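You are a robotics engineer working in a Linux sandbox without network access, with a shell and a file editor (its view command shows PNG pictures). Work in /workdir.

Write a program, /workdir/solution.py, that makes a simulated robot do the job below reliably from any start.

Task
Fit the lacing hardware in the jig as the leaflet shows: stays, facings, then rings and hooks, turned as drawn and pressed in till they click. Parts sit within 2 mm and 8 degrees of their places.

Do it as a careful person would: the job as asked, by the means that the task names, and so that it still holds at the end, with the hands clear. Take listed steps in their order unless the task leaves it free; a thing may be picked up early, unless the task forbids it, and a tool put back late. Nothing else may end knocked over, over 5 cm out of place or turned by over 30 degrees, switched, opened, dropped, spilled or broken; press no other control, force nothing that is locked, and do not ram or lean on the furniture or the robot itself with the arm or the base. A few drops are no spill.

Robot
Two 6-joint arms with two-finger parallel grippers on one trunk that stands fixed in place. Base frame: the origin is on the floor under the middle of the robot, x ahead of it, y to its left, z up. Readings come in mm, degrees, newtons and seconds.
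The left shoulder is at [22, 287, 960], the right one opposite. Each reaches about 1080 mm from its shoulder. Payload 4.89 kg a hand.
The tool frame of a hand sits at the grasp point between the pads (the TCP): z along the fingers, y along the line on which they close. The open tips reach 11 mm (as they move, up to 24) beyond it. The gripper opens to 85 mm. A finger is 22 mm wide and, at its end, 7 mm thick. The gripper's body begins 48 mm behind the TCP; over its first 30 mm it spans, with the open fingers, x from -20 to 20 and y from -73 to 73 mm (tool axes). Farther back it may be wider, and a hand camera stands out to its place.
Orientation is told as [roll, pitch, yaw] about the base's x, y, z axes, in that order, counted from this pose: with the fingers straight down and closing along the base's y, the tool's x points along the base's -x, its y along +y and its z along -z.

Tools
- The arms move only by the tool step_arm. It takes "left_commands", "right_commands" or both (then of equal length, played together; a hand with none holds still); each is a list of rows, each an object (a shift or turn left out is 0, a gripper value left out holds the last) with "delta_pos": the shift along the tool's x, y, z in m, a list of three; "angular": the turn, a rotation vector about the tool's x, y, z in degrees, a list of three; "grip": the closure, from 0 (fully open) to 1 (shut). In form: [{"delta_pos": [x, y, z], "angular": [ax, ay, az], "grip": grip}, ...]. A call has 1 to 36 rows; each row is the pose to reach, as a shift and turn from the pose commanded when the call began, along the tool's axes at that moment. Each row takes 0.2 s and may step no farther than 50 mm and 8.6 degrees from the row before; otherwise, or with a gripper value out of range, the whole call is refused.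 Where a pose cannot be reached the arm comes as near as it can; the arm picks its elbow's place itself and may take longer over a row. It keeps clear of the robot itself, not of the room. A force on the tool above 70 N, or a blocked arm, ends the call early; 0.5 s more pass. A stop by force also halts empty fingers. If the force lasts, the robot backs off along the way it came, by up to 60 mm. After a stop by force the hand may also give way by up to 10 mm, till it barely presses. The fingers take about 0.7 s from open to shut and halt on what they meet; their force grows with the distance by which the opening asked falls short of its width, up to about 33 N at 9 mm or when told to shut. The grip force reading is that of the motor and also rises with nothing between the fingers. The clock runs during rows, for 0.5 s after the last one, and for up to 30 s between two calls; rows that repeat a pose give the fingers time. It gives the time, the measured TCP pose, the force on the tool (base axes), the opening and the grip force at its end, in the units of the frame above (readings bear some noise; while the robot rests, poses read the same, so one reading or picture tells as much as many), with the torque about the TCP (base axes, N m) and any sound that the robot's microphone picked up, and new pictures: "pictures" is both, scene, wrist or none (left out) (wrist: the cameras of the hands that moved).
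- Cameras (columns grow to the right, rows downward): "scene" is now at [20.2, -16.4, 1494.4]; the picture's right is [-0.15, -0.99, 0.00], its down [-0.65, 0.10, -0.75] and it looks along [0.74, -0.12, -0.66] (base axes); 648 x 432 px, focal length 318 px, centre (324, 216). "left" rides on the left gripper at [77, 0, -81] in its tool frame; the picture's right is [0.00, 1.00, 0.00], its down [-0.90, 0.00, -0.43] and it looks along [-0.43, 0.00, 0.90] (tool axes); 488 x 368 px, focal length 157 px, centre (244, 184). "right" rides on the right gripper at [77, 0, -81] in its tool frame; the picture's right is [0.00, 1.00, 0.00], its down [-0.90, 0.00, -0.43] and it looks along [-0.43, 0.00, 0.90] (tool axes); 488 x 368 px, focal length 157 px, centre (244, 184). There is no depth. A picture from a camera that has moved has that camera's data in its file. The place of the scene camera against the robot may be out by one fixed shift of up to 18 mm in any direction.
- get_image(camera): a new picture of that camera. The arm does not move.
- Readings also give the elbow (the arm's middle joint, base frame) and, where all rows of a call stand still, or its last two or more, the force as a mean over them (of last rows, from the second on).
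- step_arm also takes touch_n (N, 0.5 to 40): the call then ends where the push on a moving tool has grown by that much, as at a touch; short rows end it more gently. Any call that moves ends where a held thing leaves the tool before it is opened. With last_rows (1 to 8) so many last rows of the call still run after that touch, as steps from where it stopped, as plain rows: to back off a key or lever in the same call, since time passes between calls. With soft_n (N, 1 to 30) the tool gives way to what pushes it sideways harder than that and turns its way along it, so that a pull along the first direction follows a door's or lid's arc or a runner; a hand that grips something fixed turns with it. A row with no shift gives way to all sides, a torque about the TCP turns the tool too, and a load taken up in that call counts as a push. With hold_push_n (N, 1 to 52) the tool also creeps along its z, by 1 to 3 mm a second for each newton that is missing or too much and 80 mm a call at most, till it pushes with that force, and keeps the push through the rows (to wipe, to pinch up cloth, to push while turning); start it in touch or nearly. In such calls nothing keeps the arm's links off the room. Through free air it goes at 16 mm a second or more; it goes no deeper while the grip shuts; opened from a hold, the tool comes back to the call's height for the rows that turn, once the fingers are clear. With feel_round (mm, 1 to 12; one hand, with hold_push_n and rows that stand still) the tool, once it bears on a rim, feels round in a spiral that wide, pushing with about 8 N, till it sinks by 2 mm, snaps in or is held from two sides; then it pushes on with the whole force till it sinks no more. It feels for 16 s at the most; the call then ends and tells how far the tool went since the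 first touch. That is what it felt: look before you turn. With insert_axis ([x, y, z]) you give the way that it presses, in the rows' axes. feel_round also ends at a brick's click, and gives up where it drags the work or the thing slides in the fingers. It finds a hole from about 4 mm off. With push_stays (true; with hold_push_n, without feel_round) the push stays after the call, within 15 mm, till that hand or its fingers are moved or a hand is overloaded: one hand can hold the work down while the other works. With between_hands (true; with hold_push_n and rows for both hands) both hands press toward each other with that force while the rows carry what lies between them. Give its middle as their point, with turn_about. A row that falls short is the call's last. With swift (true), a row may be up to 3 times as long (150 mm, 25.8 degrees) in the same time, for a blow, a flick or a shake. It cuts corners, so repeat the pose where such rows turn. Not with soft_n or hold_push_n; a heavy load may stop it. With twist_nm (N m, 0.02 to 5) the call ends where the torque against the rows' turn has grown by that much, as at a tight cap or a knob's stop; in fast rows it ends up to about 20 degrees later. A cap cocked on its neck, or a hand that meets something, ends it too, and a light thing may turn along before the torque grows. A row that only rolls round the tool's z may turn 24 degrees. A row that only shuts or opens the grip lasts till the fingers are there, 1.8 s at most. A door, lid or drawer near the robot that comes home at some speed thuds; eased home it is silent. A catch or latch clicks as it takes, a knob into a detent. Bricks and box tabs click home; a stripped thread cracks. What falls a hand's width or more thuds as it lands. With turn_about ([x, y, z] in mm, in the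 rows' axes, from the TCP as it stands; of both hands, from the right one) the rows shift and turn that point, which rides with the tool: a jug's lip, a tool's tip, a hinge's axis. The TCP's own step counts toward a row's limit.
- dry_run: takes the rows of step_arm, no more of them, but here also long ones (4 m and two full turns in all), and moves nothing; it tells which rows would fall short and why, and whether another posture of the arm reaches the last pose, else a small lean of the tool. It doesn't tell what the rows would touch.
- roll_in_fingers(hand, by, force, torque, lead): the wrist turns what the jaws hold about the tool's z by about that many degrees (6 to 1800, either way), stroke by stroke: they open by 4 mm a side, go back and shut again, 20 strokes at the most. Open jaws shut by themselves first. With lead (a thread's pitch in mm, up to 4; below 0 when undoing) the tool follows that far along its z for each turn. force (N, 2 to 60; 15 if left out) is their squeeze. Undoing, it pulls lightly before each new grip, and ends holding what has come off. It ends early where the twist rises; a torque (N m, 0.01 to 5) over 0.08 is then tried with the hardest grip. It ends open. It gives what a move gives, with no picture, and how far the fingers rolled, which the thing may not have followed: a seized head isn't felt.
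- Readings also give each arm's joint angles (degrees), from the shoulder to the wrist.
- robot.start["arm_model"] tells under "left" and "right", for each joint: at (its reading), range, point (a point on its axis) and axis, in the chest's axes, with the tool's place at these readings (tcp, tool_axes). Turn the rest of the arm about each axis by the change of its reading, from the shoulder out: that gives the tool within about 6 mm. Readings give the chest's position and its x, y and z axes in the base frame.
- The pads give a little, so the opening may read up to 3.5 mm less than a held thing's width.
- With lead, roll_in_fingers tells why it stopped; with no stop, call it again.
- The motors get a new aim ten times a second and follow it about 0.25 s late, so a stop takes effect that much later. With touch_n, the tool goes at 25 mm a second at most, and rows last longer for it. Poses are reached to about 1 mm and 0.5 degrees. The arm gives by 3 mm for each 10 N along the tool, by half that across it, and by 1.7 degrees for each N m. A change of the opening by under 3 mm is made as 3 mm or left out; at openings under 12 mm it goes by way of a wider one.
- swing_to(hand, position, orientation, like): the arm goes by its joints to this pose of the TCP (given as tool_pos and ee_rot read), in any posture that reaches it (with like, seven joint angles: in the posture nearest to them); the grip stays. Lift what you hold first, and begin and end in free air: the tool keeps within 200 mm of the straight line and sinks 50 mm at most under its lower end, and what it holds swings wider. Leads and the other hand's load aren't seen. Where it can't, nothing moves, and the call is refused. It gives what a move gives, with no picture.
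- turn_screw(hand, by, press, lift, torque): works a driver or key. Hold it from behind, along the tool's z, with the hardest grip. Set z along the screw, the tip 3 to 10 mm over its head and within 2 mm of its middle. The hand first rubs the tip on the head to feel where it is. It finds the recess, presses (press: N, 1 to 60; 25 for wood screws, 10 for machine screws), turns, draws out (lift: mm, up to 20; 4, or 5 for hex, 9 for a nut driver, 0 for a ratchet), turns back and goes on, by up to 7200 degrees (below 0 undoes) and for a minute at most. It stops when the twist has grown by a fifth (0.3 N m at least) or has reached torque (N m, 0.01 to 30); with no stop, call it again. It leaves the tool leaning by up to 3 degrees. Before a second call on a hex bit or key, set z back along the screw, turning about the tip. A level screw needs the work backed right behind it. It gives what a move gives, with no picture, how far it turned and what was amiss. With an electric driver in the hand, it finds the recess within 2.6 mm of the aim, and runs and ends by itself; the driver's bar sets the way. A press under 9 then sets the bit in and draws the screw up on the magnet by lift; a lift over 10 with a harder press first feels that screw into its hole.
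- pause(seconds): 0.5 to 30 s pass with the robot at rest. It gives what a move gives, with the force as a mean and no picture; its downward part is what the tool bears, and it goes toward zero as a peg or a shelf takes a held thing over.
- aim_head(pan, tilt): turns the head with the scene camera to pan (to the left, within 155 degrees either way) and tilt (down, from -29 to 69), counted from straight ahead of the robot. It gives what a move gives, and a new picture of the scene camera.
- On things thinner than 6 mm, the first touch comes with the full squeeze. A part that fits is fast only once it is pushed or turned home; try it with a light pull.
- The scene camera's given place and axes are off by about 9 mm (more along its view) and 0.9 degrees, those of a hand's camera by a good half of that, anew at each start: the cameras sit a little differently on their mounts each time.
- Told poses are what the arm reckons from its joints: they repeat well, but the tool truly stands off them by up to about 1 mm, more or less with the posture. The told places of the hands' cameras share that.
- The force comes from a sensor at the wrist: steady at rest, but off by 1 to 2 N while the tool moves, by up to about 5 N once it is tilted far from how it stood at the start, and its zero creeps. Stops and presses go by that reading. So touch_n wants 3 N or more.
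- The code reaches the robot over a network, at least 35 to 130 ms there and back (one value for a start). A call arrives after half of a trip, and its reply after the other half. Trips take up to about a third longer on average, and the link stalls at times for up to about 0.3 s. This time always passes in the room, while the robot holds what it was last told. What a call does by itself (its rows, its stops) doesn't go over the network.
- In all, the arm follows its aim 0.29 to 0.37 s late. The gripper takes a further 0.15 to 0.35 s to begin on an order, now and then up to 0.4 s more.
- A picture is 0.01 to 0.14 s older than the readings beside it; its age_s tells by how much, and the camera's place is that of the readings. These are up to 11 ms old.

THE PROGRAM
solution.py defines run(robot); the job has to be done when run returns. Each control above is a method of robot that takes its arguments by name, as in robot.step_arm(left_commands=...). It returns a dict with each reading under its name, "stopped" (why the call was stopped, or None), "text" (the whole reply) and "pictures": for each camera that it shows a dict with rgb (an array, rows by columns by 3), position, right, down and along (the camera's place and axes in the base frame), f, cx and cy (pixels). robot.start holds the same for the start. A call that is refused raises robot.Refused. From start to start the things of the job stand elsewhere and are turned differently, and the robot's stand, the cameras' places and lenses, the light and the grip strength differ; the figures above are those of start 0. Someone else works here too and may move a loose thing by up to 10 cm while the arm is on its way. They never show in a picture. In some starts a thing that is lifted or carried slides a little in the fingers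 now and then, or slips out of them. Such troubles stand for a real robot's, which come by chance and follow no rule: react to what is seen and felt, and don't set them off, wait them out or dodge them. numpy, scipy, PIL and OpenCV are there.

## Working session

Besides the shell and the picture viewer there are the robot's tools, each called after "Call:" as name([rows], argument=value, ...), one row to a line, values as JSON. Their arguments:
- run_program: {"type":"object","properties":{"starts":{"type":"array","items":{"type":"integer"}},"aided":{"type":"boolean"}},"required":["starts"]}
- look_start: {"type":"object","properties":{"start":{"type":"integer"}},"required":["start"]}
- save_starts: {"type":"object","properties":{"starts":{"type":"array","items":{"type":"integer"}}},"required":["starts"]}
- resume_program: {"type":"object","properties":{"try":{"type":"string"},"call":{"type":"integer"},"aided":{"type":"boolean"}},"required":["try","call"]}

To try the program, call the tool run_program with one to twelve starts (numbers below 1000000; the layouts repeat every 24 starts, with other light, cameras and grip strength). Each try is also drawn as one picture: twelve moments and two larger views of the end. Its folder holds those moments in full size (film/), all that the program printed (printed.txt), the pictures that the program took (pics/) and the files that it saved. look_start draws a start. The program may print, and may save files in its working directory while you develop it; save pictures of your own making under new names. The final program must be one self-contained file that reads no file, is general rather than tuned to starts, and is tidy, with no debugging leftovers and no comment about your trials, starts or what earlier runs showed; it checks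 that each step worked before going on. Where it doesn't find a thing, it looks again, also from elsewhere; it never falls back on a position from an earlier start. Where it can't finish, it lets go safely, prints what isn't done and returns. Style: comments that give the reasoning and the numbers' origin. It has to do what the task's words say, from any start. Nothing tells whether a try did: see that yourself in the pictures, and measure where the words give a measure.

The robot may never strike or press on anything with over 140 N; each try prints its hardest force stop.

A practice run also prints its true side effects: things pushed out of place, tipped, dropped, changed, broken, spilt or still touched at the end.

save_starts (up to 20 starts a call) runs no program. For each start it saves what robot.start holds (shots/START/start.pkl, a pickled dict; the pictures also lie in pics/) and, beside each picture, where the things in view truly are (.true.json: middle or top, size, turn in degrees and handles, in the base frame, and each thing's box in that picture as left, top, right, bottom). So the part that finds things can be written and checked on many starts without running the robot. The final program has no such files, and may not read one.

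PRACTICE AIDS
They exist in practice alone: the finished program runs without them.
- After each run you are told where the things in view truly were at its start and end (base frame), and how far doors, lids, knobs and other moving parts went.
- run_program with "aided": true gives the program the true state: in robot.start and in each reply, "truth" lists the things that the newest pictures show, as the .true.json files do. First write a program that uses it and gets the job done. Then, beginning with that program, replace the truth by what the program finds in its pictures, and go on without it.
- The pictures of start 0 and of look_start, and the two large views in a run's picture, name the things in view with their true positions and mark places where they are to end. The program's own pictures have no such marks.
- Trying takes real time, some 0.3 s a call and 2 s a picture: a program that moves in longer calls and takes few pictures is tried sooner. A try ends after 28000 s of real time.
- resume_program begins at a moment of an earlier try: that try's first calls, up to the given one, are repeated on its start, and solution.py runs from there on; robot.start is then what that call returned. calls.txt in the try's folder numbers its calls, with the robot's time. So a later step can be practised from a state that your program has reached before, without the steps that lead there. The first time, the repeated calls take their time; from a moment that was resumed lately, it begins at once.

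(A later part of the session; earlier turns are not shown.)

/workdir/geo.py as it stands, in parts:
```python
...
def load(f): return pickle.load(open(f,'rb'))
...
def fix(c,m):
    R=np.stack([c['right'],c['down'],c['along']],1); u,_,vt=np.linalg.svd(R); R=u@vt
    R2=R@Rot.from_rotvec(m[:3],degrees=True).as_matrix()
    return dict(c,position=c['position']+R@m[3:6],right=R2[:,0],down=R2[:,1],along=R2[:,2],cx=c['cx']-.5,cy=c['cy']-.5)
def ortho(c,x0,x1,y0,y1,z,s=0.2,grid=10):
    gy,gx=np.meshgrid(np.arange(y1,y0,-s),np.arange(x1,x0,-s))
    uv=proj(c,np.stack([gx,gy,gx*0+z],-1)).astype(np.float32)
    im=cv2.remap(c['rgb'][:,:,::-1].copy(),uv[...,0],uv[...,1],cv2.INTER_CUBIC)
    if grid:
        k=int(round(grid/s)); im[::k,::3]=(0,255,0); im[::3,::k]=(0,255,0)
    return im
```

```bash
cd /workdir; cat geo.py view.py; cat ba1.py; ls runs runs/* | head -150
```

```text
import numpy as np, pickle, cv2
def load(f): return pickle.load(open(f,'rb'))
def ray(c,u,v):
    d=np.array(c['along'])+np.array(c['right'])*(u-c['cx'])/c['f']+np.array(c['down'])*(v-c['cy'])/c['f']
    return d/np.linalg.norm(d)
def onz(c,u,v,z):
    d=ray(c,u,v); p=np.array(c['position']); return p+d*(z-p[2])/d[2]
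def tri(obs):
    A=np.zeros((3,3));b=np.zeros(3)
    for c,u,v in obs:
        d=ray(c,u,v);M=np.eye(3)-np.outer(d,d);A+=M;b+=M@np.array(c['position'])
    return np.linalg.solve(A,b)
def proj(c,P):
    q=np.asarray(P,float)-np.array(c['position'])
    z=q@np.array(c['along'])
    return np.stack([c['cx']+c['f']*(q@np.array(c['right']))/z, c['cy']+c['f']*(q@np.array(c['down']))/z],-1)
from scipy.spatial.transform import Rotation as Rot
def fix(c,m):
    R=np.stack([c['right'],c['down'],c['along']],1); u,_,vt=np.linalg.svd(R); R=u@vt
    R2=R@Rot.from_rotvec(m[:3],degrees=True).as_matrix()
    return dict(c,position=c['position']+R@m[3:6],right=R2[:,0],down=R2[:,1],along=R2[:,2],cx=c['cx']-.5,cy=c['cy']-.5)
def ortho(c,x0,x1,y0,y1,z,s=0.2,grid=10):
    gy,gx=np.meshgrid(np.arange(y1,y0,-s),np.arange(x1,x0,-s))
    uv=proj(c,np.stack([gx,gy,gx*0+z],-1)).astype(np.float32)
    im=cv2.remap(c['rgb'][:,:,::-1].copy(),uv[...,0],uv[...,1],cv2.INTER_CUBIC)
    if grid:
        k=int(round(grid/s)); im[::k,::3]=(0,255,0); im[::3,::k]=(0,255,0)
    return im
import sys,cv2,pickle,numpy as np
# usage: view.py out scale file[:x0,y0,x1,y1] ...
out=sys.argv[1]; sc=float(sys.argv[2]); cols=int(sys.argv[3]); ims=[]
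for a in sys.argv[4:]:
    f,_,c=a.partition(':')
    im=pickle.load(open(f,'rb'))['rgb'][:,:,::-1] if f.endswith('.pkl') else cv2.imread(f)
    if c:
        x0,y0,x1,y1=map(int,c.split(',')); im=im[y0:y1,x0:x1]
    ims.append(cv2.resize(np.ascontiguousarray(im),None,fx=sc,fy=sc,interpolation=cv2.INTER_CUBIC))
H=max(i.shape[0] for i in ims); W=max(i.shape[1] for i in ims)
rows=(len(ims)+cols-1)//cols
o=np.zeros((H*rows,W*cols,3),np.uint8)
for k,i in enumerate(ims):
    r,c=divmod(k,cols); o[r*H:r*H+i.shape[0],c*W:c*W+i.shape[1]]=i
cv2.imwrite(out,o)
exec(open('ba0.py').read().split("for j in range(len(C)): print")[0].replace("print(len(obs)","(len(obs)"))
MOUNT=np.array([[0,-.9026,-.4305],[1,0,0],[0,-.4305,.9026]])
import copy
for mode in ('cam','tool','campos_toolrot','toolpos_camrot'):
    C2=[]
    for c,h in zip(C,hand):
        h=['right','left'][h]; r=c['read']; R=rpy2R(r[h+'_ee_rot']); p=np.array(r[h+'_tool_pos']); d=dict(c)
        if mode in('tool','toolpos_camrot'): d['position']=p+R@[77,0,-81]
        if mode in('tool','campos_toolrot'): K=R@MOUNT; d['right'],d['down'],d['along']=K.T
        C2.append(d)
    def res(x):
        M=x[:12].reshape(2,6); Q=x[15:].reshape(-1,3); r=np.zeros((len(obs),2))
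        for j in range(len(C)):
            m=J==j; r[m]=pr(C2[j],M[hand[j]],Q[I[m]]+hand[j]*x[12:15])-obs[m,2:]
        return np.r_[r.ravel(),0.01*(Q-P).ravel(),0.01*M.ravel()]
    s=least_squares(res,np.r_[M.ravel(),0,0,0,P.ravel()],loss='soft_l1',f_scale=0.3,x_scale='jac')
    r=s.fun[:2*len(obs)].reshape(-1,2)
    print(mode,np.median(np.abs(r)).round(3),np.array([np.linalg.norm(r[J==j].mean(0)) for j in range(20)]).round(2),s.x[:15].round(2))
runs:
002_start1
003_start0
004_start0
006_start0
007_start0
008_start0

runs/002_start1:
pics

runs/003_start0:
calls.txt
film
film.png
pics
printed.txt
snap_001_left.pkl
snap_002_right.pkl
snap_003_right.pkl
snap_004_right.pkl
snap_005_right.pkl
snap_006_left.pkl
snap_007_left.pkl
snap_008_scene.pkl
solution.py

runs/004_start0:
calls.txt
film
film.png
pics
printed.txt
snap_001_left.pkl
snap_002_left.pkl
snap_003_left.pkl
snap_004_left.pkl
snap_005_left.pkl
snap_006_left.pkl
snap_007_left.pkl
snap_008_left.pkl
snap_009_right.pkl
snap_010_right.pkl
snap_011_right.pkl
snap_012_right.pkl
snap_013_right.pkl
snap_014_right.pkl
snap_015_right.pkl
snap_016_right.pkl
solution.py

runs/006_start0:
calls.txt
film
film.png
pics
printed.txt
snap_001_right.pkl
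snap_002_right.pkl
snap_003_right.pkl
snap_004_right.pkl
snap_005_right.pkl
snap_006_right.pkl
snap_007_right.pkl
snap_008_right.pkl
snap_009_right.pkl
snap_010_right.pkl
snap_011_right.pkl
snap_012_right.pkl
snap_013_left.pkl
snap_014_left.pkl
snap_015_left.pkl
snap_016_left.pkl
snap_017_left.pkl
snap_018_left.pkl
snap_019_left.pkl
snap_020_left.pkl
snap_021_left.pkl
snap_022_left.pkl
snap_023_left.pkl
solution.py

runs/007_start0:
calls.txt
film
film.png
pics
printed.txt
snap_001_right.pkl
snap_002_right.pkl
snap_003_right.pkl
snap_004_right.pkl
snap_005_ring.pkl
snap_006_ring.pkl
snap_007_ring.pkl
snap_008_ring.pkl
snap_009_ring.pkl
snap_010_ring.pkl
snap_011_ring.pkl
snap_012_right.pkl
snap_013_right.pkl
snap_014_right.pkl
snap_015_right.pkl
snap_016_silver.pkl
snap_017_silver.pkl
snap_018_silver.pkl
snap_019_silver.pkl
snap_020_silver.pkl
snap_021_silver.pkl
snap_022_silver.pkl
snap_023_right.pkl
snap_024_right.pkl
solution.py

runs/008_start0:
calls.txt
film
film.png
pics
printed.txt
snap_001_left.pkl
snap_002_left.pkl
snap_003_left.pkl
snap_004_left.pkl
snap_005_left.pkl
snap_006_left.pkl
snap_007_left.pkl
solution.py
```

View /workdir/start0/pics/000_scene.png

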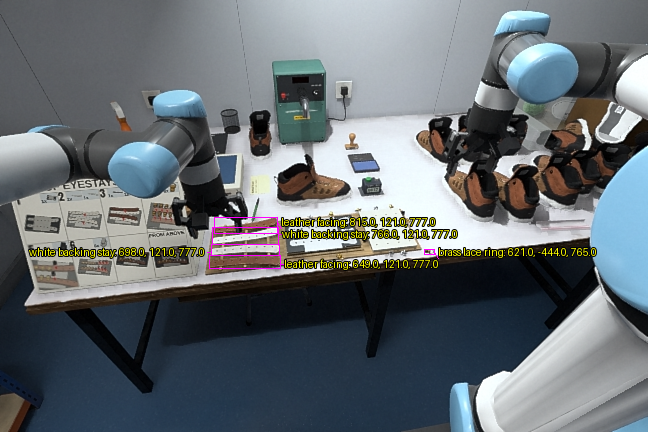

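```bash
cd /workdir; cat runs/004_start0/solution.py | tail -40; cat runs/006_start0/solution.py | tail -30; python3 view.py tmp/v.png 1.3 3 runs/004_start0/snap_009_right.pkl runs/004_start0/snap_010_right.pkl runs/004_start0/snap_011_right.pkl runs/004_start0/snap_012_right.pkl runs/004_start0/snap_013_right.pkl runs/004_start0/snap_014_right.pkl runs/004_start0/snap_015_right.pkl runs/004_start0/snap_016_right.pkl runs/004_start0/snap_008_left.pkl
```

```text
class Bot:
    def __init__(s, robot):
        s.r = robot; s.last = robot.start; s.n=0
        s.cmd = {h:(np.array(robot.start[h+'_tool_pos'],float), rpy2R(robot.start[h+'_ee_rot'])) for h in ('left','right')}
    def pose(s,h): return np.array(s.last[h+'_tool_pos'],float), rpy2R(s.last[h+'_ee_rot'])
    def move(s,h,p,R=None,grip=None,step=40,astep=8,extra=0,**kw):
        while True:
            p0,Ra = s.pose(h)
            if R is None: R=Ra
            d = Ra.T@(np.array(p,float)-p0); rv = Rot.from_matrix(Ra.T@R).as_rotvec(degrees=True)
            n = max(1,int(np.ceil(max(np.linalg.norm(d)/step, np.linalg.norm(rv)/astep))))
            m=min(n,36-extra)
            rows=[]
            for i in list(range(1,m+1))+[m]*extra:
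                row={'delta_pos':list(d*i/n/1000),'angular':list(rv*i/n)}
                if grip is not None: row['grip']=grip
                rows.append(row)
            s.last = s.r.step_arm(**{h+'_commands':rows},**kw)
            if s.last['stopped']: print('stopped',s.last['stopped']); break
            if m==n: break
        return s.last
    def snap(s,cam,name=None):
        r = s.r.get_image(camera=cam)
        d = dict(r['pictures'][cam]); d['truth']=r.get('truth'); d['read']={k:v for k,v in s.last.items() if k not in('pictures','text','truth')}
        s.n+=1
        pickle.dump(d,open(f'snap_{s.n:03d}_{name or cam}.pkl','wb'))
        return d
def run(robot):
    b=Bot(robot)
    up=np.array([0.5,0,0.866]); n=np.array([-0.866,0,0.5]); o=np.array([640,0,760.])
    R=rpy2R([0,-60,0])
    b.move('left',[560,200,1000],rpy2R([0,-30,0]),grip=0)
    for s,ys in ((140,[315,420,525,630]),(265,[630,525,420,315])):
        for y in ys:
            b.move('left',o+up*s+n*30+[0,y,0],R); b.snap('left')
    b.move('left',[560,200,1000],rpy2R([0,-30,0]),grip=0)
    # close views of parts
    b.move('right',[712+60,-321,900],rpy2R([0,0,0]))
    for p in ([712,-321],[751,-393],[626,-343],[621,-444],[695,-455],[688,-255],[634,-164],[632,-55]):
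        b.move('right',[p[0]+70,p[1],805],rpy2R([0,0,0])); b.snap('right')
            s.last = s.r.step_arm(**{h+'_commands':rows},**kw)
            if s.last['stopped']: print('stopped',s.last['stopped']); break
            if m==n: break
        return s.last
    def snap(s,cam,name=None):
        r = s.r.get_image(camera=cam)
        d = dict(r['pictures'][cam]); d['truth']=r.get('truth'); d['read']={k:v for k,v in s.last.items() if k not in('pictures','text','truth')}
        s.n+=1
        pickle.dump(d,open(f'snap_{s.n:03d}_{name or cam}.pkl','wb'))
        return d
import time
def run(robot):
    b=Bot(robot); t0=time.time()
    b.move('left',[600,300,1000],rpy2R([0,0,0]),grip=0)
    for p,e in (([770,-350,860],[0,0,0]),([780,-300,830],[0,0,30]),([760,-380,830],[0,0,-40]),([732,-330,830],[0,0,-90]),([732,-160,830],[0,0,-90]),([732,-80,830],[0,10,-90]),([790,-60,830],[0,15,0]),([790,-170,830],[0,15,0]),([740,-120,830],[0,0,0]),([732,-170,830],[0,10,90]),([650,-120,830],[0,-25,0]),([650,-320,830],[0,-25,0])):
        b.move('right',p,rpy2R(e)); b.snap('right')
    print(time.time()-t0)
    b.move('right',[600,-350,950],rpy2R([0,0,0]))
    for p,e in (([780,121,850],[0,0,0]),([732,130,830],[0,10,90]),([732,70,830],[0,10,90]),([732,170,830],[0,10,-90]),([800,80,830],[0,15,0]),([740,150,830],[0,15,0]),([650,121,820],[0,-25,0]),([790,-120,830],[0,15,0])):
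        b.move('left',p,rpy2R(e)); b.snap('left')
    print(time.time()-t0)
    # the right gripper as the left camera sees it
    b.move('left',[600,100,950],rpy2R([0,0,0]))
    b.move('left',[600,-20,950],rpy2R([0,0,-90]))
    b.move('left',[600,-20,950],rpy2R([0,-64,-90]))
    b.move('right',[600,-150,880],rpy2R([0,0,0]),grip=0.7); b.snap('left')
    b.move('right',[600,-150,880],rpy2R([0,0,90]),grip=0.7); b.snap('left')
    b.move('right',[600,-150,920],rpy2R([0,0,90]),grip=1); b.snap('left')
    print(b.last['text'])
    print(time.time()-t0)
```

View /workdir/tmp/v.png

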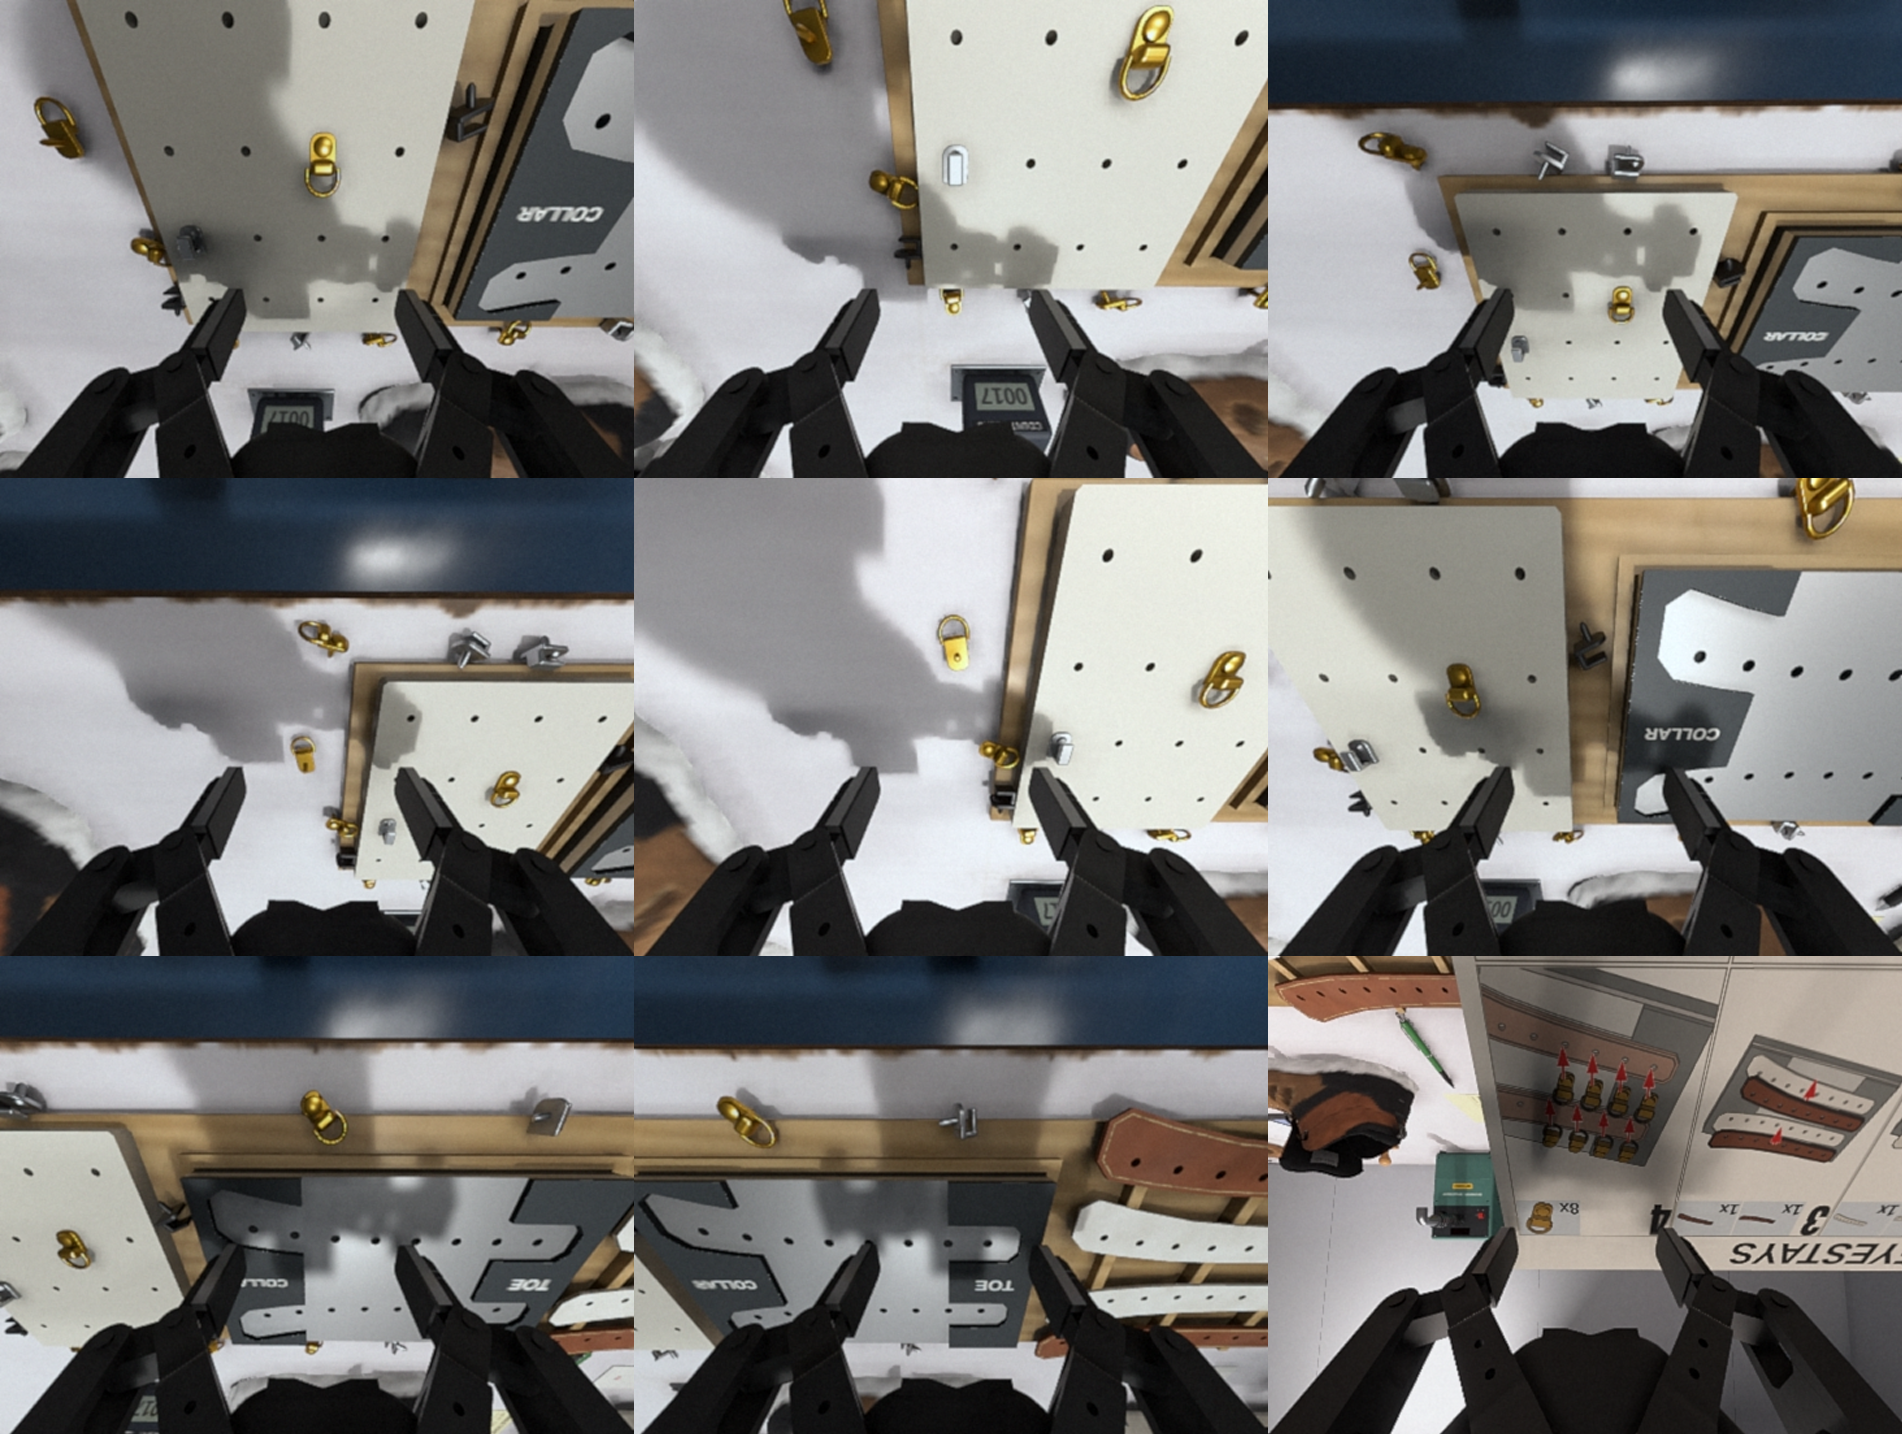

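```bash
cd /workdir; cat ba0.py; python3 - <<'E'
import pickle
s=pickle.load(open('shots/3/start.pkl','rb'))
print(s.keys()); print({k:v for k,v in s['pictures']['left'].items() if k!='rgb'})
print(s['text'])
c=pickle.load(open('runs/006_start0/snap_003_right.pkl','rb'))
print(c['truth'][:3]); print(c['read'])
E
cat runs/008_start0/printed.txt | tail -40; tail -45 runs/008_start0/solution.py
```

```text
from geo import *
from lib0 import rpy2R
import glob
from scipy.optimize import least_squares
from scipy.spatial.transform import Rotation as Rot
def holes(c):
    g=np.log(cv2.cvtColor(c['rgb'],cv2.COLOR_RGB2GRAY).astype(np.float32)+8)
    lin=np.exp(g)
    bg=cv2.morphologyEx(cv2.GaussianBlur(lin,(0,0),0.8),cv2.MORPH_CLOSE,cv2.getStructuringElement(cv2.MORPH_ELLIPSE,(17,17)))
    d=1-lin/bg
    n,l,st,ce=cv2.connectedComponentsWithStats((d>0.3).astype(np.uint8))
    out=[]
    for i in range(1,n):
        x,y,w,h,a=st[i]
        if 3<=a<200 and a>0.5*w*h and max(w,h)<3*min(w,h) and x>2 and y>2 and x+w<486:
            m=cv2.dilate((l==i).astype(np.uint8),np.ones((3,3)))>0
            yy,xx=np.nonzero(m); wt=np.clip(d[m]-0.08,0,None)
            out.append([(xx*wt).sum()/wt.sum(),(yy*wt).sum()/wt.sum(),a])
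    return np.array(out)
# initial guesses
P=[];names=[]
for x in (667,712,751,795):
    for y in (-285,-321,-357,-393): P.append([x if x!=712 else 707,y,779]); names.append('tray')
off=[0,0,0,0,0.5,2,4.5,8.5]
for s in (-1,1):
    for k in range(8): P.append([732+s*(32+off[k]),-120+85-23*k,782]); names.append('jig')
for x0,s,nm,z in ((707,-1,'stay',778),(757,1,'stay',778),(658,-1,'fac',779),(806,1,'fac',779)):
    for k in range(8): P.append([x0+s*off[k],121+85-23*k,z]); names.append(nm)
P=np.array(P,float)
fs=sorted(glob.glob('runs/006_start0/snap_*'))[:20]
C=[load(f) for f in fs]; H=[holes(c) for c in C]
hand=[0 if 'right' in f else 1 for f in fs]
def cam(c,m):
    R=np.stack([c['right'],c['down'],c['along']],1); u,_,vt=np.linalg.svd(R); R=u@vt
    return R@Rot.from_rotvec(m[:3],degrees=True).as_matrix(), c['position']+R@m[3:6]
def pr(c,m,P,k=(0,0)):
    R,p=cam(c,m); q=(P-p)@R; x=q[:,:2]/q[:,2:]
    x=x*(1+k[0]+k[1]*(x**2).sum(1,keepdims=True))
    return x*c['f']+[c['cx']-.5,c['cy']-.5]
M=np.zeros((2,6))
for it,tol in enumerate((9,6,3,2,1.2)):
    obs=[]
    for j,(c,h) in enumerate(zip(C,H)):
        R,p=cam(c,M[hand[j]]); dist=np.linalg.norm(P-p,axis=1)
        uv=pr(c,M[hand[j]],P)
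        for i in range(len(P)):
            if ((P[i]-p)@R[:,2])<30 or dist[i]>200 or uv[i,1]>215: continue
            W=np.array([onz(dict(c,position=p,right=R[:,0],down=R[:,1],along=R[:,2]),u+.5,v+.5,P[i,2]) for u,v,_ in h])
            d=np.linalg.norm(W-P[i],axis=1); k=d.argmin()
            if d[k]<tol: obs.append((j,i,h[k,0],h[k,1]))
    obs=np.array(obs); J=obs[:,0].astype(int); I=obs[:,1].astype(int)
    def res(x):
        M=x[:12].reshape(2,6); Q=x[14:].reshape(-1,3); r=np.zeros((len(obs),2))
        for j in range(len(C)):
            m=J==j; r[m]=pr(C[j],M[hand[j]],Q[I[m]],x[12:14])-obs[m,2:]
        return np.r_[r.ravel(),0.01*(Q-P).ravel(),0.01*M.ravel()]
    s=least_squares(res,np.r_[M.ravel(),0,0,P.ravel()],loss='soft_l1',f_scale=0.3,x_scale='jac')
    M=s.x[:12].reshape(2,6);P=s.x[14:].reshape(-1,3)
    r=s.fun[:2*len(obs)].reshape(-1,2)
    print(len(obs),np.median(np.abs(r)),M.round(2),s.x[12:14])
for j in range(len(C)): print(j,(J==j).sum(),r[J==j].mean(0).round(2),r[J==j].std(0).round(2))
for i in range(len(P)): print(names[i],(P[i]-[732,-120,0]).round(2),(I==i).sum(),end=' ; ' if i%4<3 else '\n')
pickle.dump(M,open('tmp/M0.pkl','wb'))
dict_keys(['stopped', 'text', 'time', 'left_tool_pos', 'left_ee_rot', 'left_force', 'left_torque', 'left_width', 'left_grasp_force', 'left_joint angles', 'left_elbow', 'right_tool_pos', 'right_ee_rot', 'right_force', 'right_torque', 'right_width', 'right_grasp_force', 'right_joint angles', 'right_elbow', 'chest position', 'chest axes', 'head pan, tilt', 'pictures', 'arm_model'])
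{'position': array([ 477.8,   88.5, 1198. ]), 'right': array([-7.e-04,  1.e+00, -1.e-04]), 'down': array([9.027e-01, 6.000e-04, 4.303e-01]), 'along': array([ 4.303e-01,  2.000e-04, -9.027e-01]), 'f': 157.1, 'cx': 244.0, 'cy': 184.0, 'age_s': 0.047}
time: 0.0
left_tool_pos: [553.8, 89.0, 1116.9]
left_ee_rot: [0.0, -0.1, 0.1]
left_force: [0.0, 0.0, 0.0]
left_torque: [0.0, 0.0, 0.0]
left_width: 85.1
left_grasp_force: 0.0
left_joint angles: [20.8, 11.9, 0.0, 80.6, 92.5, 90.0, 20.9]
left_elbow: [139.1, 382.0, 1376.0]
right_tool_pos: [557.1, -374.1, 1116.1]
right_ee_rot: [-0.2, 0.0, 0.0]
right_force: [0.0, 0.0, 0.0]
right_torque: [0.0, 0.0, 0.0]
right_width: 85.1
right_grasp_force: 0.1
right_joint angles: [-10.2, -1.4, 0.0, 95.3, 94.0, 90.1, -10.2]
right_elbow: [50.8, -411.0, 1385.1]
chest position: [-0.1, -0.0, 959.9]
chest axes: [[1.0, -0.0002, 0.0], [0.0002, 1.0, 0.0], [0.0, 0.0, 1.0]]
head pan, tilt: [0.9, 48.1]
 [0, 0, 0] 3 [ 0.3 -0.2  0. ] [-0.1, 0.0, 0.1] [-3.1, 32.4, 0.0, 93.0, 125.4, 90.1, -3.2]
 [0, 0, 0] 3 [ 0.2 -0.2  0. ] [-0.1, 0.0, 0.1] [-3.1, 32.4, 0.0, 93.0, 125.4, 90.1, -3.2]
 [0, 0, 0] 3 [ 0.2 -0.2  0. ] [-0.1, 0.0, 0.1] [-3.1, 32.4, 0.0, 93.0, 125.4, 90.1, -3.2]
 [10, 0, 0] 3 [-0.4 -0.4  0. ] [-0.1, 0.0, 0.1] [-3.1, 33.4, 0.0, 91.2, 124.6, 90.1, -3.2]
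 [-10, 0, 0] 3 [-0.2  0.   0.1] [-0.1, 0.0, 0.1] [-3.1, 32.3, 0.0, 93.1, 125.4, 90.1, -3.2]
 [10, 0, 0] 3 [ 0.6 -0.6  0.1] [-0.1, 0.0, 0.1] [-3.1, 33.5, 0.0, 91.1, 124.5, 90.1, -3.2]
 [-10, 0, 0] 3 [ 0.   0.  -0.3] [-0.1, 0.0, 0.1] [-3.1, 32.3, 0.0, 93.1, 125.4, 90.1, -3.2]
 [10, 0, 0] 3 [-0.1 -0.2  0.2] [-0.1, 0.0, 0.1] [-3.0, 33.4, 0.0, 91.2, 124.6, 90.1, -3.2]
 [-10, 0, 0] 3 [ 0.  -0.1 -0.3] [-0.1, 0.0, 0.1] [-3.1, 32.4, 0.0, 93.0, 125.4, 90.1, -3.2]
 [0.2, 0, 0] 3 [-0.2 -0.1 -0.3] [-0.1, 0.0, 0.1] [-3.1, 32.4, 0.0, 93.0, 125.4, 90.1, -3.2]
 [0.2, 0, 0] 3 [-0.4 -0.1 -0.3] [-0.1, 0.0, 0.1] [-3.1, 32.4, 0.0, 93.0, 125.4, 90.1, -3.2]
 [0.2, 0, 0] 3 [ 0.4 -0.1  0. ] [-0.1, 0.0, 0.1] [-3.1, 32.5, 0.0, 92.9, 125.3, 90.1, -3.2]
 [0.2, 0, 0] 3 [ 0.3 -0.1  0. ] [-0.1, 0.0, 0.1] [-3.1, 32.5, 0.0, 92.9, 125.3, 90.1, -3.2]
 [0.2, 0, 0] 3 [ 0.1 -0.1  0. ] [-0.1, 0.0, 0.1] [-3.1, 32.5, 0.0, 92.9, 125.3, 90.1, -3.2]
 [0.2, 0, 0] 3 [-0.1 -0.1  0. ] [-0.1, 0.0, 0.1] [-3.1, 32.5, 0.0, 92.9, 125.3, 90.1, -3.2]
 [0, 0.02, 0] 3 [-0.1  -0.12  0.  ] [-0.1, 0.0, 0.1] [-3.1, 32.5, 0.0, 92.9, 125.3, 90.1, -3.2]
 [0, 0.02, 0] 3 [-0.1  -0.14  0.  ] [-0.1, 0.0, 0.1] [-3.1, 32.5, 0.0, 92.9, 125.3, 90.1, -3.2]
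 [0, 0.02, 0] 3 [-0.1  -0.16  0.  ] [-0.1, 0.0, 0.1] [-3.1, 32.5, 0.0, 92.9, 125.3, 90.1, -3.2]
 [0, 0.02, 0] 3 [-0.1  -0.18  0.  ] [-0.1, 0.0, 0.1] [-3.1, 32.5, 0.0, 92.9, 125.3, 90.1, -3.2]
 [0, 0, -5] 8 [-0.   -0.18 -0.3 ] [-0.1, 0.0, 0.1] [-3.1, 32.9, 0.0, 93.1, 125.9, 90.1, -3.2]
 [0, 0, 5] 8 [-0.3   0.02  0.  ] [-0.1, 0.0, 0.1] [-3.1, 32.5, 0.0, 92.9, 125.3, 90.1, -3.2]
 [0, 0, -5] 8 [-0.   -0.18 -0.2 ] [-0.1, 0.0, 0.1] [-3.1, 32.8, 0.0, 93.1, 125.9, 90.1, -3.2]
 [0, 0, 5] 8 [ 0.2  -0.18 -0.2 ] [-0.1, 0.0, 0.1] [-3.1, 32.5, 0.0, 92.8, 125.3, 90.1, -3.2]
 [0, 0, -5] 8 [ 0.1  -0.28 -0.4 ] [-0.1, 0.0, 0.1] [-3.1, 32.9, 0.0, 93.1, 125.9, 90.1, -3.2]
 [0, 0, 5] 8 [-0.   -0.08 -0.1 ] [-0.1, 0.0, 0.1] [-3.1, 32.5, 0.0, 92.8, 125.3, 90.1, -3.2]
touch [0, 0, -5] 1 [-0.1  -0.08 -0.3 ] [-0.1, 0.0, 0.1] [-3.1, 32.9, 0.0, 93.1, 125.9, 90.1, -3.2]
touch [0, 0, 5] 1 [-0.   -0.18 -0.3 ] [-0.1, 0.0, 0.1] [-3.1, 32.5, 0.0, 92.9, 125.4, 90.1, -3.2]
touch [0, 0, -5] 1 [-0.   -0.08 -0.4 ] [-0.1, 0.0, 0.1] [-3.1, 32.9, 0.0, 93.1, 125.9, 90.1, -3.2]
touch [0, 0, 5] 1 [-0.   -0.18 -0.3 ] [-0.1, 0.0, 0.1] [-3.1, 32.5, 0.0, 92.9, 125.4, 90.1, -3.2]
touch [0, 0, -5] 1 [-0.   -0.08 -0.4 ] [-0.1, 0.0, 0.1] [-3.1, 32.9, 0.0, 93.1, 125.9, 90.1, -3.2]
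touch [0, 0, 5] 1 [-0.1   0.02 -0.4 ] [-0.1, 0.0, 0.1] [-3.1, 32.5, 0.0, 92.9, 125.4, 90.1, -3.2]
at 54.0 [708.9, 152.0, 799.4] [0.0, -0.2, 89.9] F [-0.4, -0.1, 0.4] [0.01, -0.07, 0.01] w 38.8 0.0 {}
grip 55.2 [708.9, 152.0, 799.4] [0.1, 0.3, 89.9] F [-0.2, 0.0, 0.5] [0.0, -0.05, 0.02] w 27.6 32.9 {}
up 57.3 [707.9, 150.4, 838.2] [0.0, -0.2, 89.9] F [-0.6, 0.0, -0.9] [0.02, -0.09, 0.0] w 27.6 32.6 {}
over 61.3 [700.6, -88.9, 816.0] [-0.2, 0.2, 90.0] F [0.4, -0.2, 0.5] [0.03, 0.05, 0.02] w 27.6 33.2 {}
stopped stopped in row 9 (left hand): the force on the tool changed by as much as was asked; the commanded pose now lies on the row's line, as far along as the tool got
down 63.7 [700.9, -89.1, 810.7] [0.2, -0.4, 90.0] F [0.2, 0.1, 0.5] [-0.06, 0.02, 0.01] w 27.6 32.3 {}
grip 65.0 [701.0, -89.0, 810.7] [0.2, -0.4, 90.0] F [0.2, 0.0, 0.3] [-0.01, 0.03, 0.02] w 38.5 0.0 {}
            rows=[]
            for q,Rt in P:
                row={'delta_pos':list(Ra.T@(q-p0)/1000),'angular':list(Rot.from_matrix(Ra.T@Rt).as_rotvec(degrees=True))}
                if grip is not None: row['grip']=grip
                rows.append(row)
            s.last = s.r.step_arm(**{h+'_commands':rows},**kw)
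            if s.last['stopped']: print('stopped',s.last['stopped']); break
            if done: break
        return s.last
    def grip(s,h,g,n=1):
        s.last=s.r.step_arm(**{h+'_commands':[{'grip':g}]*n}); s.show(h,'grip')
    def show(s,h,t=''):
        r=s.last; print(t,r['time'],r[h+'_tool_pos'],r[h+'_ee_rot'],'F',r[h+'_force'],r[h+'_torque'],'w',r[h+'_width'],r[h+'_grasp_force'],{k:v for k,v in r.items() if not k.startswith(('left','right','chest','head','time','text','pictures','truth','stopped'))})
    def snap(s,cam,name=None):
        r = s.r.get_image(camera=cam)
        d = dict(r['pictures'][cam]); d['truth']=r.get('truth'); d['read']={k:v for k,v in s.last.items() if k not in('pictures','text','truth')}
        s.n+=1
        pickle.dump(d,open(f'snap_{s.n:03d}_{name or cam}.pkl','wb'))
        return d
def run(robot):
    b=Bot(robot); h='right'
    R=rpy2R([0,0,0])
    b.move(h,[713,-321,850],R,grip=.5)
    def rel(d,n=3,tag='',**kw):
        b.last=robot.step_arm(right_commands=[{'delta_pos':list(np.array(d)*[-1,1,-1]/1000)}]*n,**kw)
        c[:]+=d
        print(tag,d,n,(np.array(b.last['right_tool_pos'])-c).round(2),b.last['right_ee_rot'],b.last['right_joint angles'])
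    c=np.array([713.,-321,850])
    for k in range(3): rel([0,0,0])
    for k in range(3): rel([10,0,0]); rel([-10,0,0])
    for k in range(6): rel([0.2,0,0])
    for k in range(4): rel([0,0.02,0])
    for k in range(3): rel([0,0,-5],n=8); rel([0,0,5],n=8)
    for k in range(3): rel([0,0,-5],n=1,tag='touch',touch_n=5); rel([0,0,5],n=1,tag='touch',touch_n=5)
    h='left'; R=rpy2R([0,0,90])
    b.move('right',[600,-400,950],rpy2R([0,0,0]))
    p=np.array([732-22-1.6,121+30,775+23.7])
    b.move(h,p+[0,0,40],R,grip=.55); b.snap(h)
    b.move(h,p,R,step=4,touch_n=4); b.show(h,'at'); b.grip(h,1); b.snap(h)
    b.move(h,p+[0,0,40],R,step=8); b.show(h,'up'); b.snap(h)
    q=np.array([732-30-1.6,-120+30+.5,783+23.7+2])
    b.move(h,q+[0,0,30],R); b.move(h,q+[0,0,7],R,step=8); b.show(h,'over'); b.snap(h)
    b.move(h,q,R,step=1,touch_n=3); b.show(h,'down'); b.snap(h)
    b.grip(h,.55); b.move(h,q+[0,0,20],R,step=8); b.snap(h)
    b.move(h,[790,-140,830],rpy2R([0,15,0])); b.snap(h)Traceback (most recent call last):
  File "<stdin>", line 6, in <module>
TypeError: 'NoneType' object is not subscriptable
```

```bash
cd /workdir; python3 - <<'E'
from geo import *
import pickle
M=pickle.load(open('tmp/M0.pkl','rb'))
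ims=[]
c=fix(load('runs/006_start0/snap_008_right.pkl'),M[0]); a=ortho(c,732-140,732+140,-120-330,-120+130,784,0.4,0)
c=fix(load('runs/006_start0/snap_013_left.pkl'),M[1]); b=ortho(c,732-140,732+140,-120-80,-120+380,778,0.4,0)
cv2.imwrite('tmp/v.png',np.vstack([a,b]))
E
```

```text
(no output)
```

View /workdir/tmp/v.png

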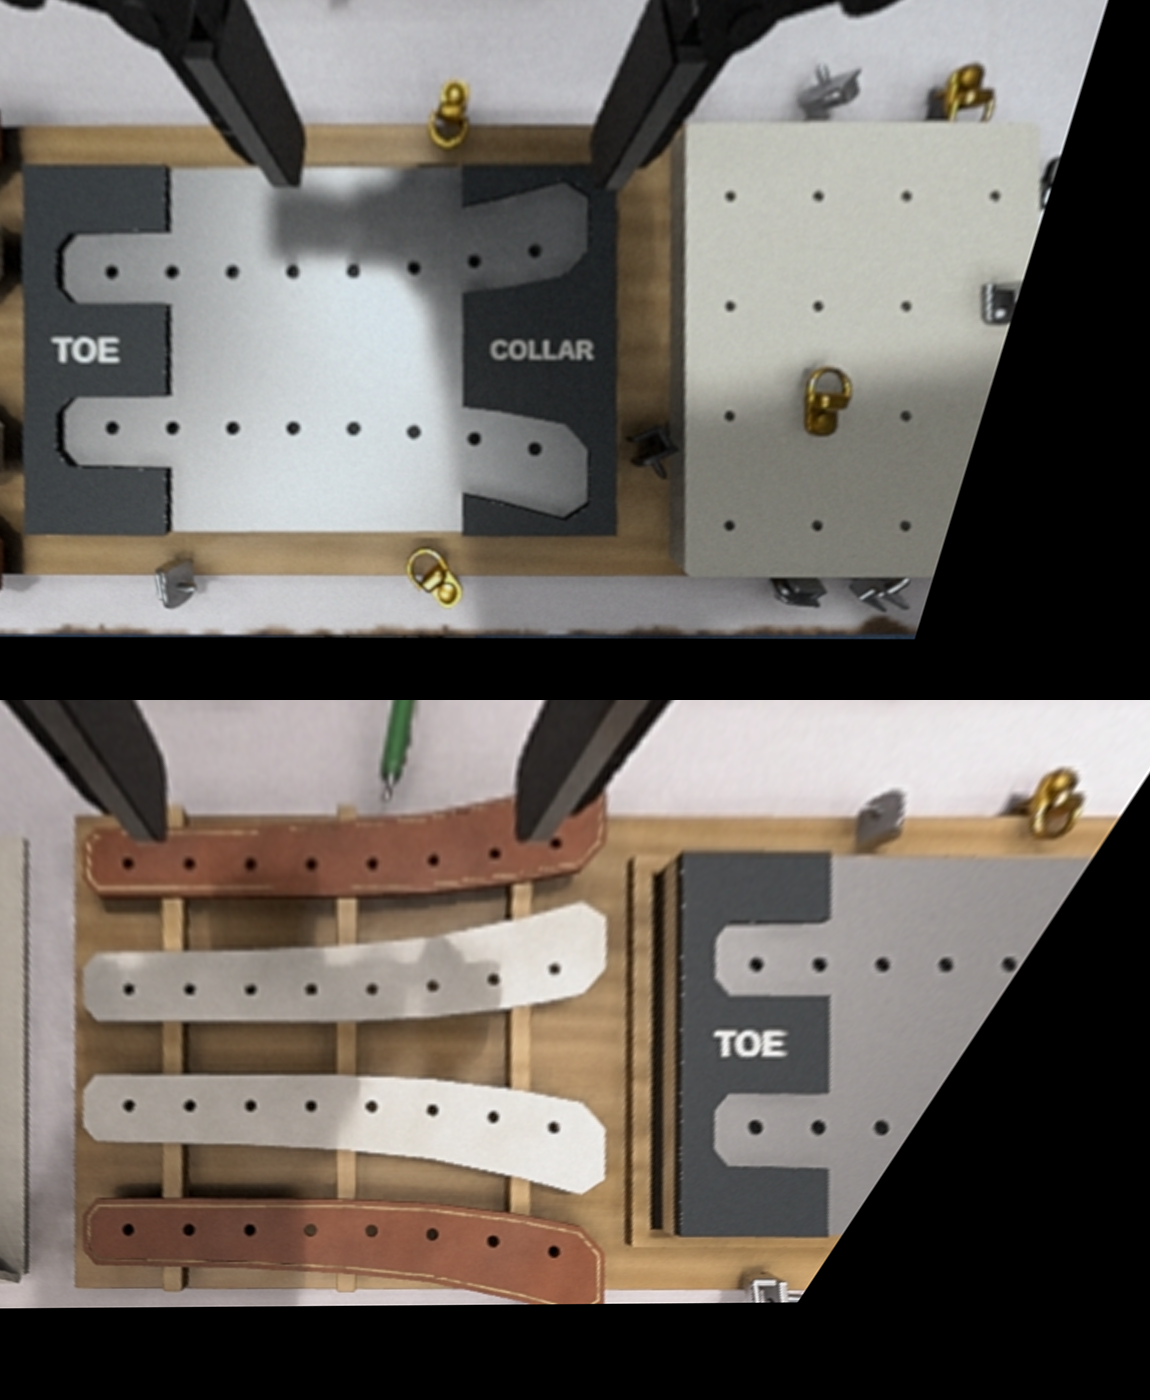

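```bash
cd /workdir; python3 view.py tmp/v.png 1.9 2 runs/006_start0/snap_021_left.pkl runs/006_start0/snap_022_left.pkl runs/006_start0/snap_023_left.pkl runs/007_start0/snap_018_silver.pkl; python3 - <<'E'
import pickle
c=pickle.load(open('runs/004_start0/snap_011_right.pkl','rb'))
print(c['truth'])
E
```

```text
[{'name': 'white backing stay', 'centre': [698.0, 121.0, 777.0], 'size': [206.0, 47.0, 2.0], 'yaw': -90.0, 'tilt': 0, 'foot_top_z': [776.0, 778.0]}, {'name': 'leather facing', 'centre': [649.0, 121.0, 777.0], 'size': [206.0, 47.0, 3.0], 'yaw': -90.0, 'tilt': 0, 'foot_top_z': [776.0, 779.0]}, {'name': 'white backing stay', 'centre': [766.0, 121.0, 777.0], 'size': [206.0, 47.0, 2.0], 'yaw': 90.0, 'tilt': 0, 'foot_top_z': [776.0, 778.0]}, {'name': 'leather facing', 'centre': [815.0, 121.0, 777.0], 'size': [206.0, 47.0, 3.0], 'yaw': 90.0, 'tilt': 0, 'foot_top_z': [776.0, 779.0]}, {'name': 'brass lace ring', 'centre': [845.0, -272.0, 765.0], 'size': [19.0, 30.0, 17.0], 'yaw': 27.0, 'tilt': 60, 'foot_top_z': [752.0, 778.0]}, {'name': 'brass lace ring', 'centre': [621.0, -444.0, 765.0], 'size': [19.0, 30.0, 17.0], 'yaw': 170.0, 'tilt': 60, 'foot_top_z': [752.0, 778.0]}, {'name': 'brass lace ring', 'centre': [712.0, -321.0, 778.0], 'size': [19.0, 30.0, 17.0], 'yaw': -90.0, 'tilt': 0, 'foot_top_z': [770.0, 787.0]}, {'name': 'brass lace ring', 'centre': [695.0, -455.0, 768.0], 'size': [19.0, 30.0, 17.0], 'yaw': -80.0, 'tilt': 180, 'foot_top_z': [760.0, 777.0]}, {'name': 'brass lace ring', 'centre': [840.0, -394.0, 767.0], 'size': [19.0, 30.0, 17.0], 'yaw': 97.0, 'tilt': 12, 'foot_top_z': [755.0, 779.0]}, {'name': 'silver speed hook', 'centre': [626.0, -364.0, 767.0], 'size': [12.0, 17.0, 19.0], 'yaw': 152.0, 'tilt': 113, 'foot_top_z': [758.0, 776.0]}, {'name': 'silver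 speed hook', 'centre': [625.0, -322.0, 767.0], 'size': [12.0, 17.0, 19.0], 'yaw': 174.0, 'tilt': 52, 'foot_top_z': [756.0, 777.0]}, {'name': 'silver speed hook', 'centre': [827.0, -95.0, 774.0], 'size': [12.0, 17.0, 19.0], 'yaw': -95.0, 'tilt': 108, 'foot_top_z': [766.0, 783.0]}, {'name': 'silver speed hook', 'centre': [751.0, -393.0, 779.0], 'size': [12.0, 17.0, 19.0], 'yaw': -90.0, 'tilt': 0, 'foot_top_z': [770.0, 789.0]}, {'name': 'silver speed hook', 'centre': [848.0, -335.0, 769.0], 'size': [12.0, 17.0, 19.0], 'yaw': -47.0, 'tilt': 112, 'foot_top_z': [757.0, 780.0]}, {'name': 'black locking hook', 'centre': [802.0, -420.0, 775.0], 'size': [14.0, 17.0, 21.0], 'yaw': 178.0, 'tilt': 102, 'foot_top_z': [766.0, 784.0]}, {'name': 'black locking hook', 'centre': [688.0, -255.0, 775.0], 'size': [14.0, 17.0, 21.0], 'yaw': 26.0, 'tilt': 102, 'foot_top_z': [766.0, 784.0]}]
```

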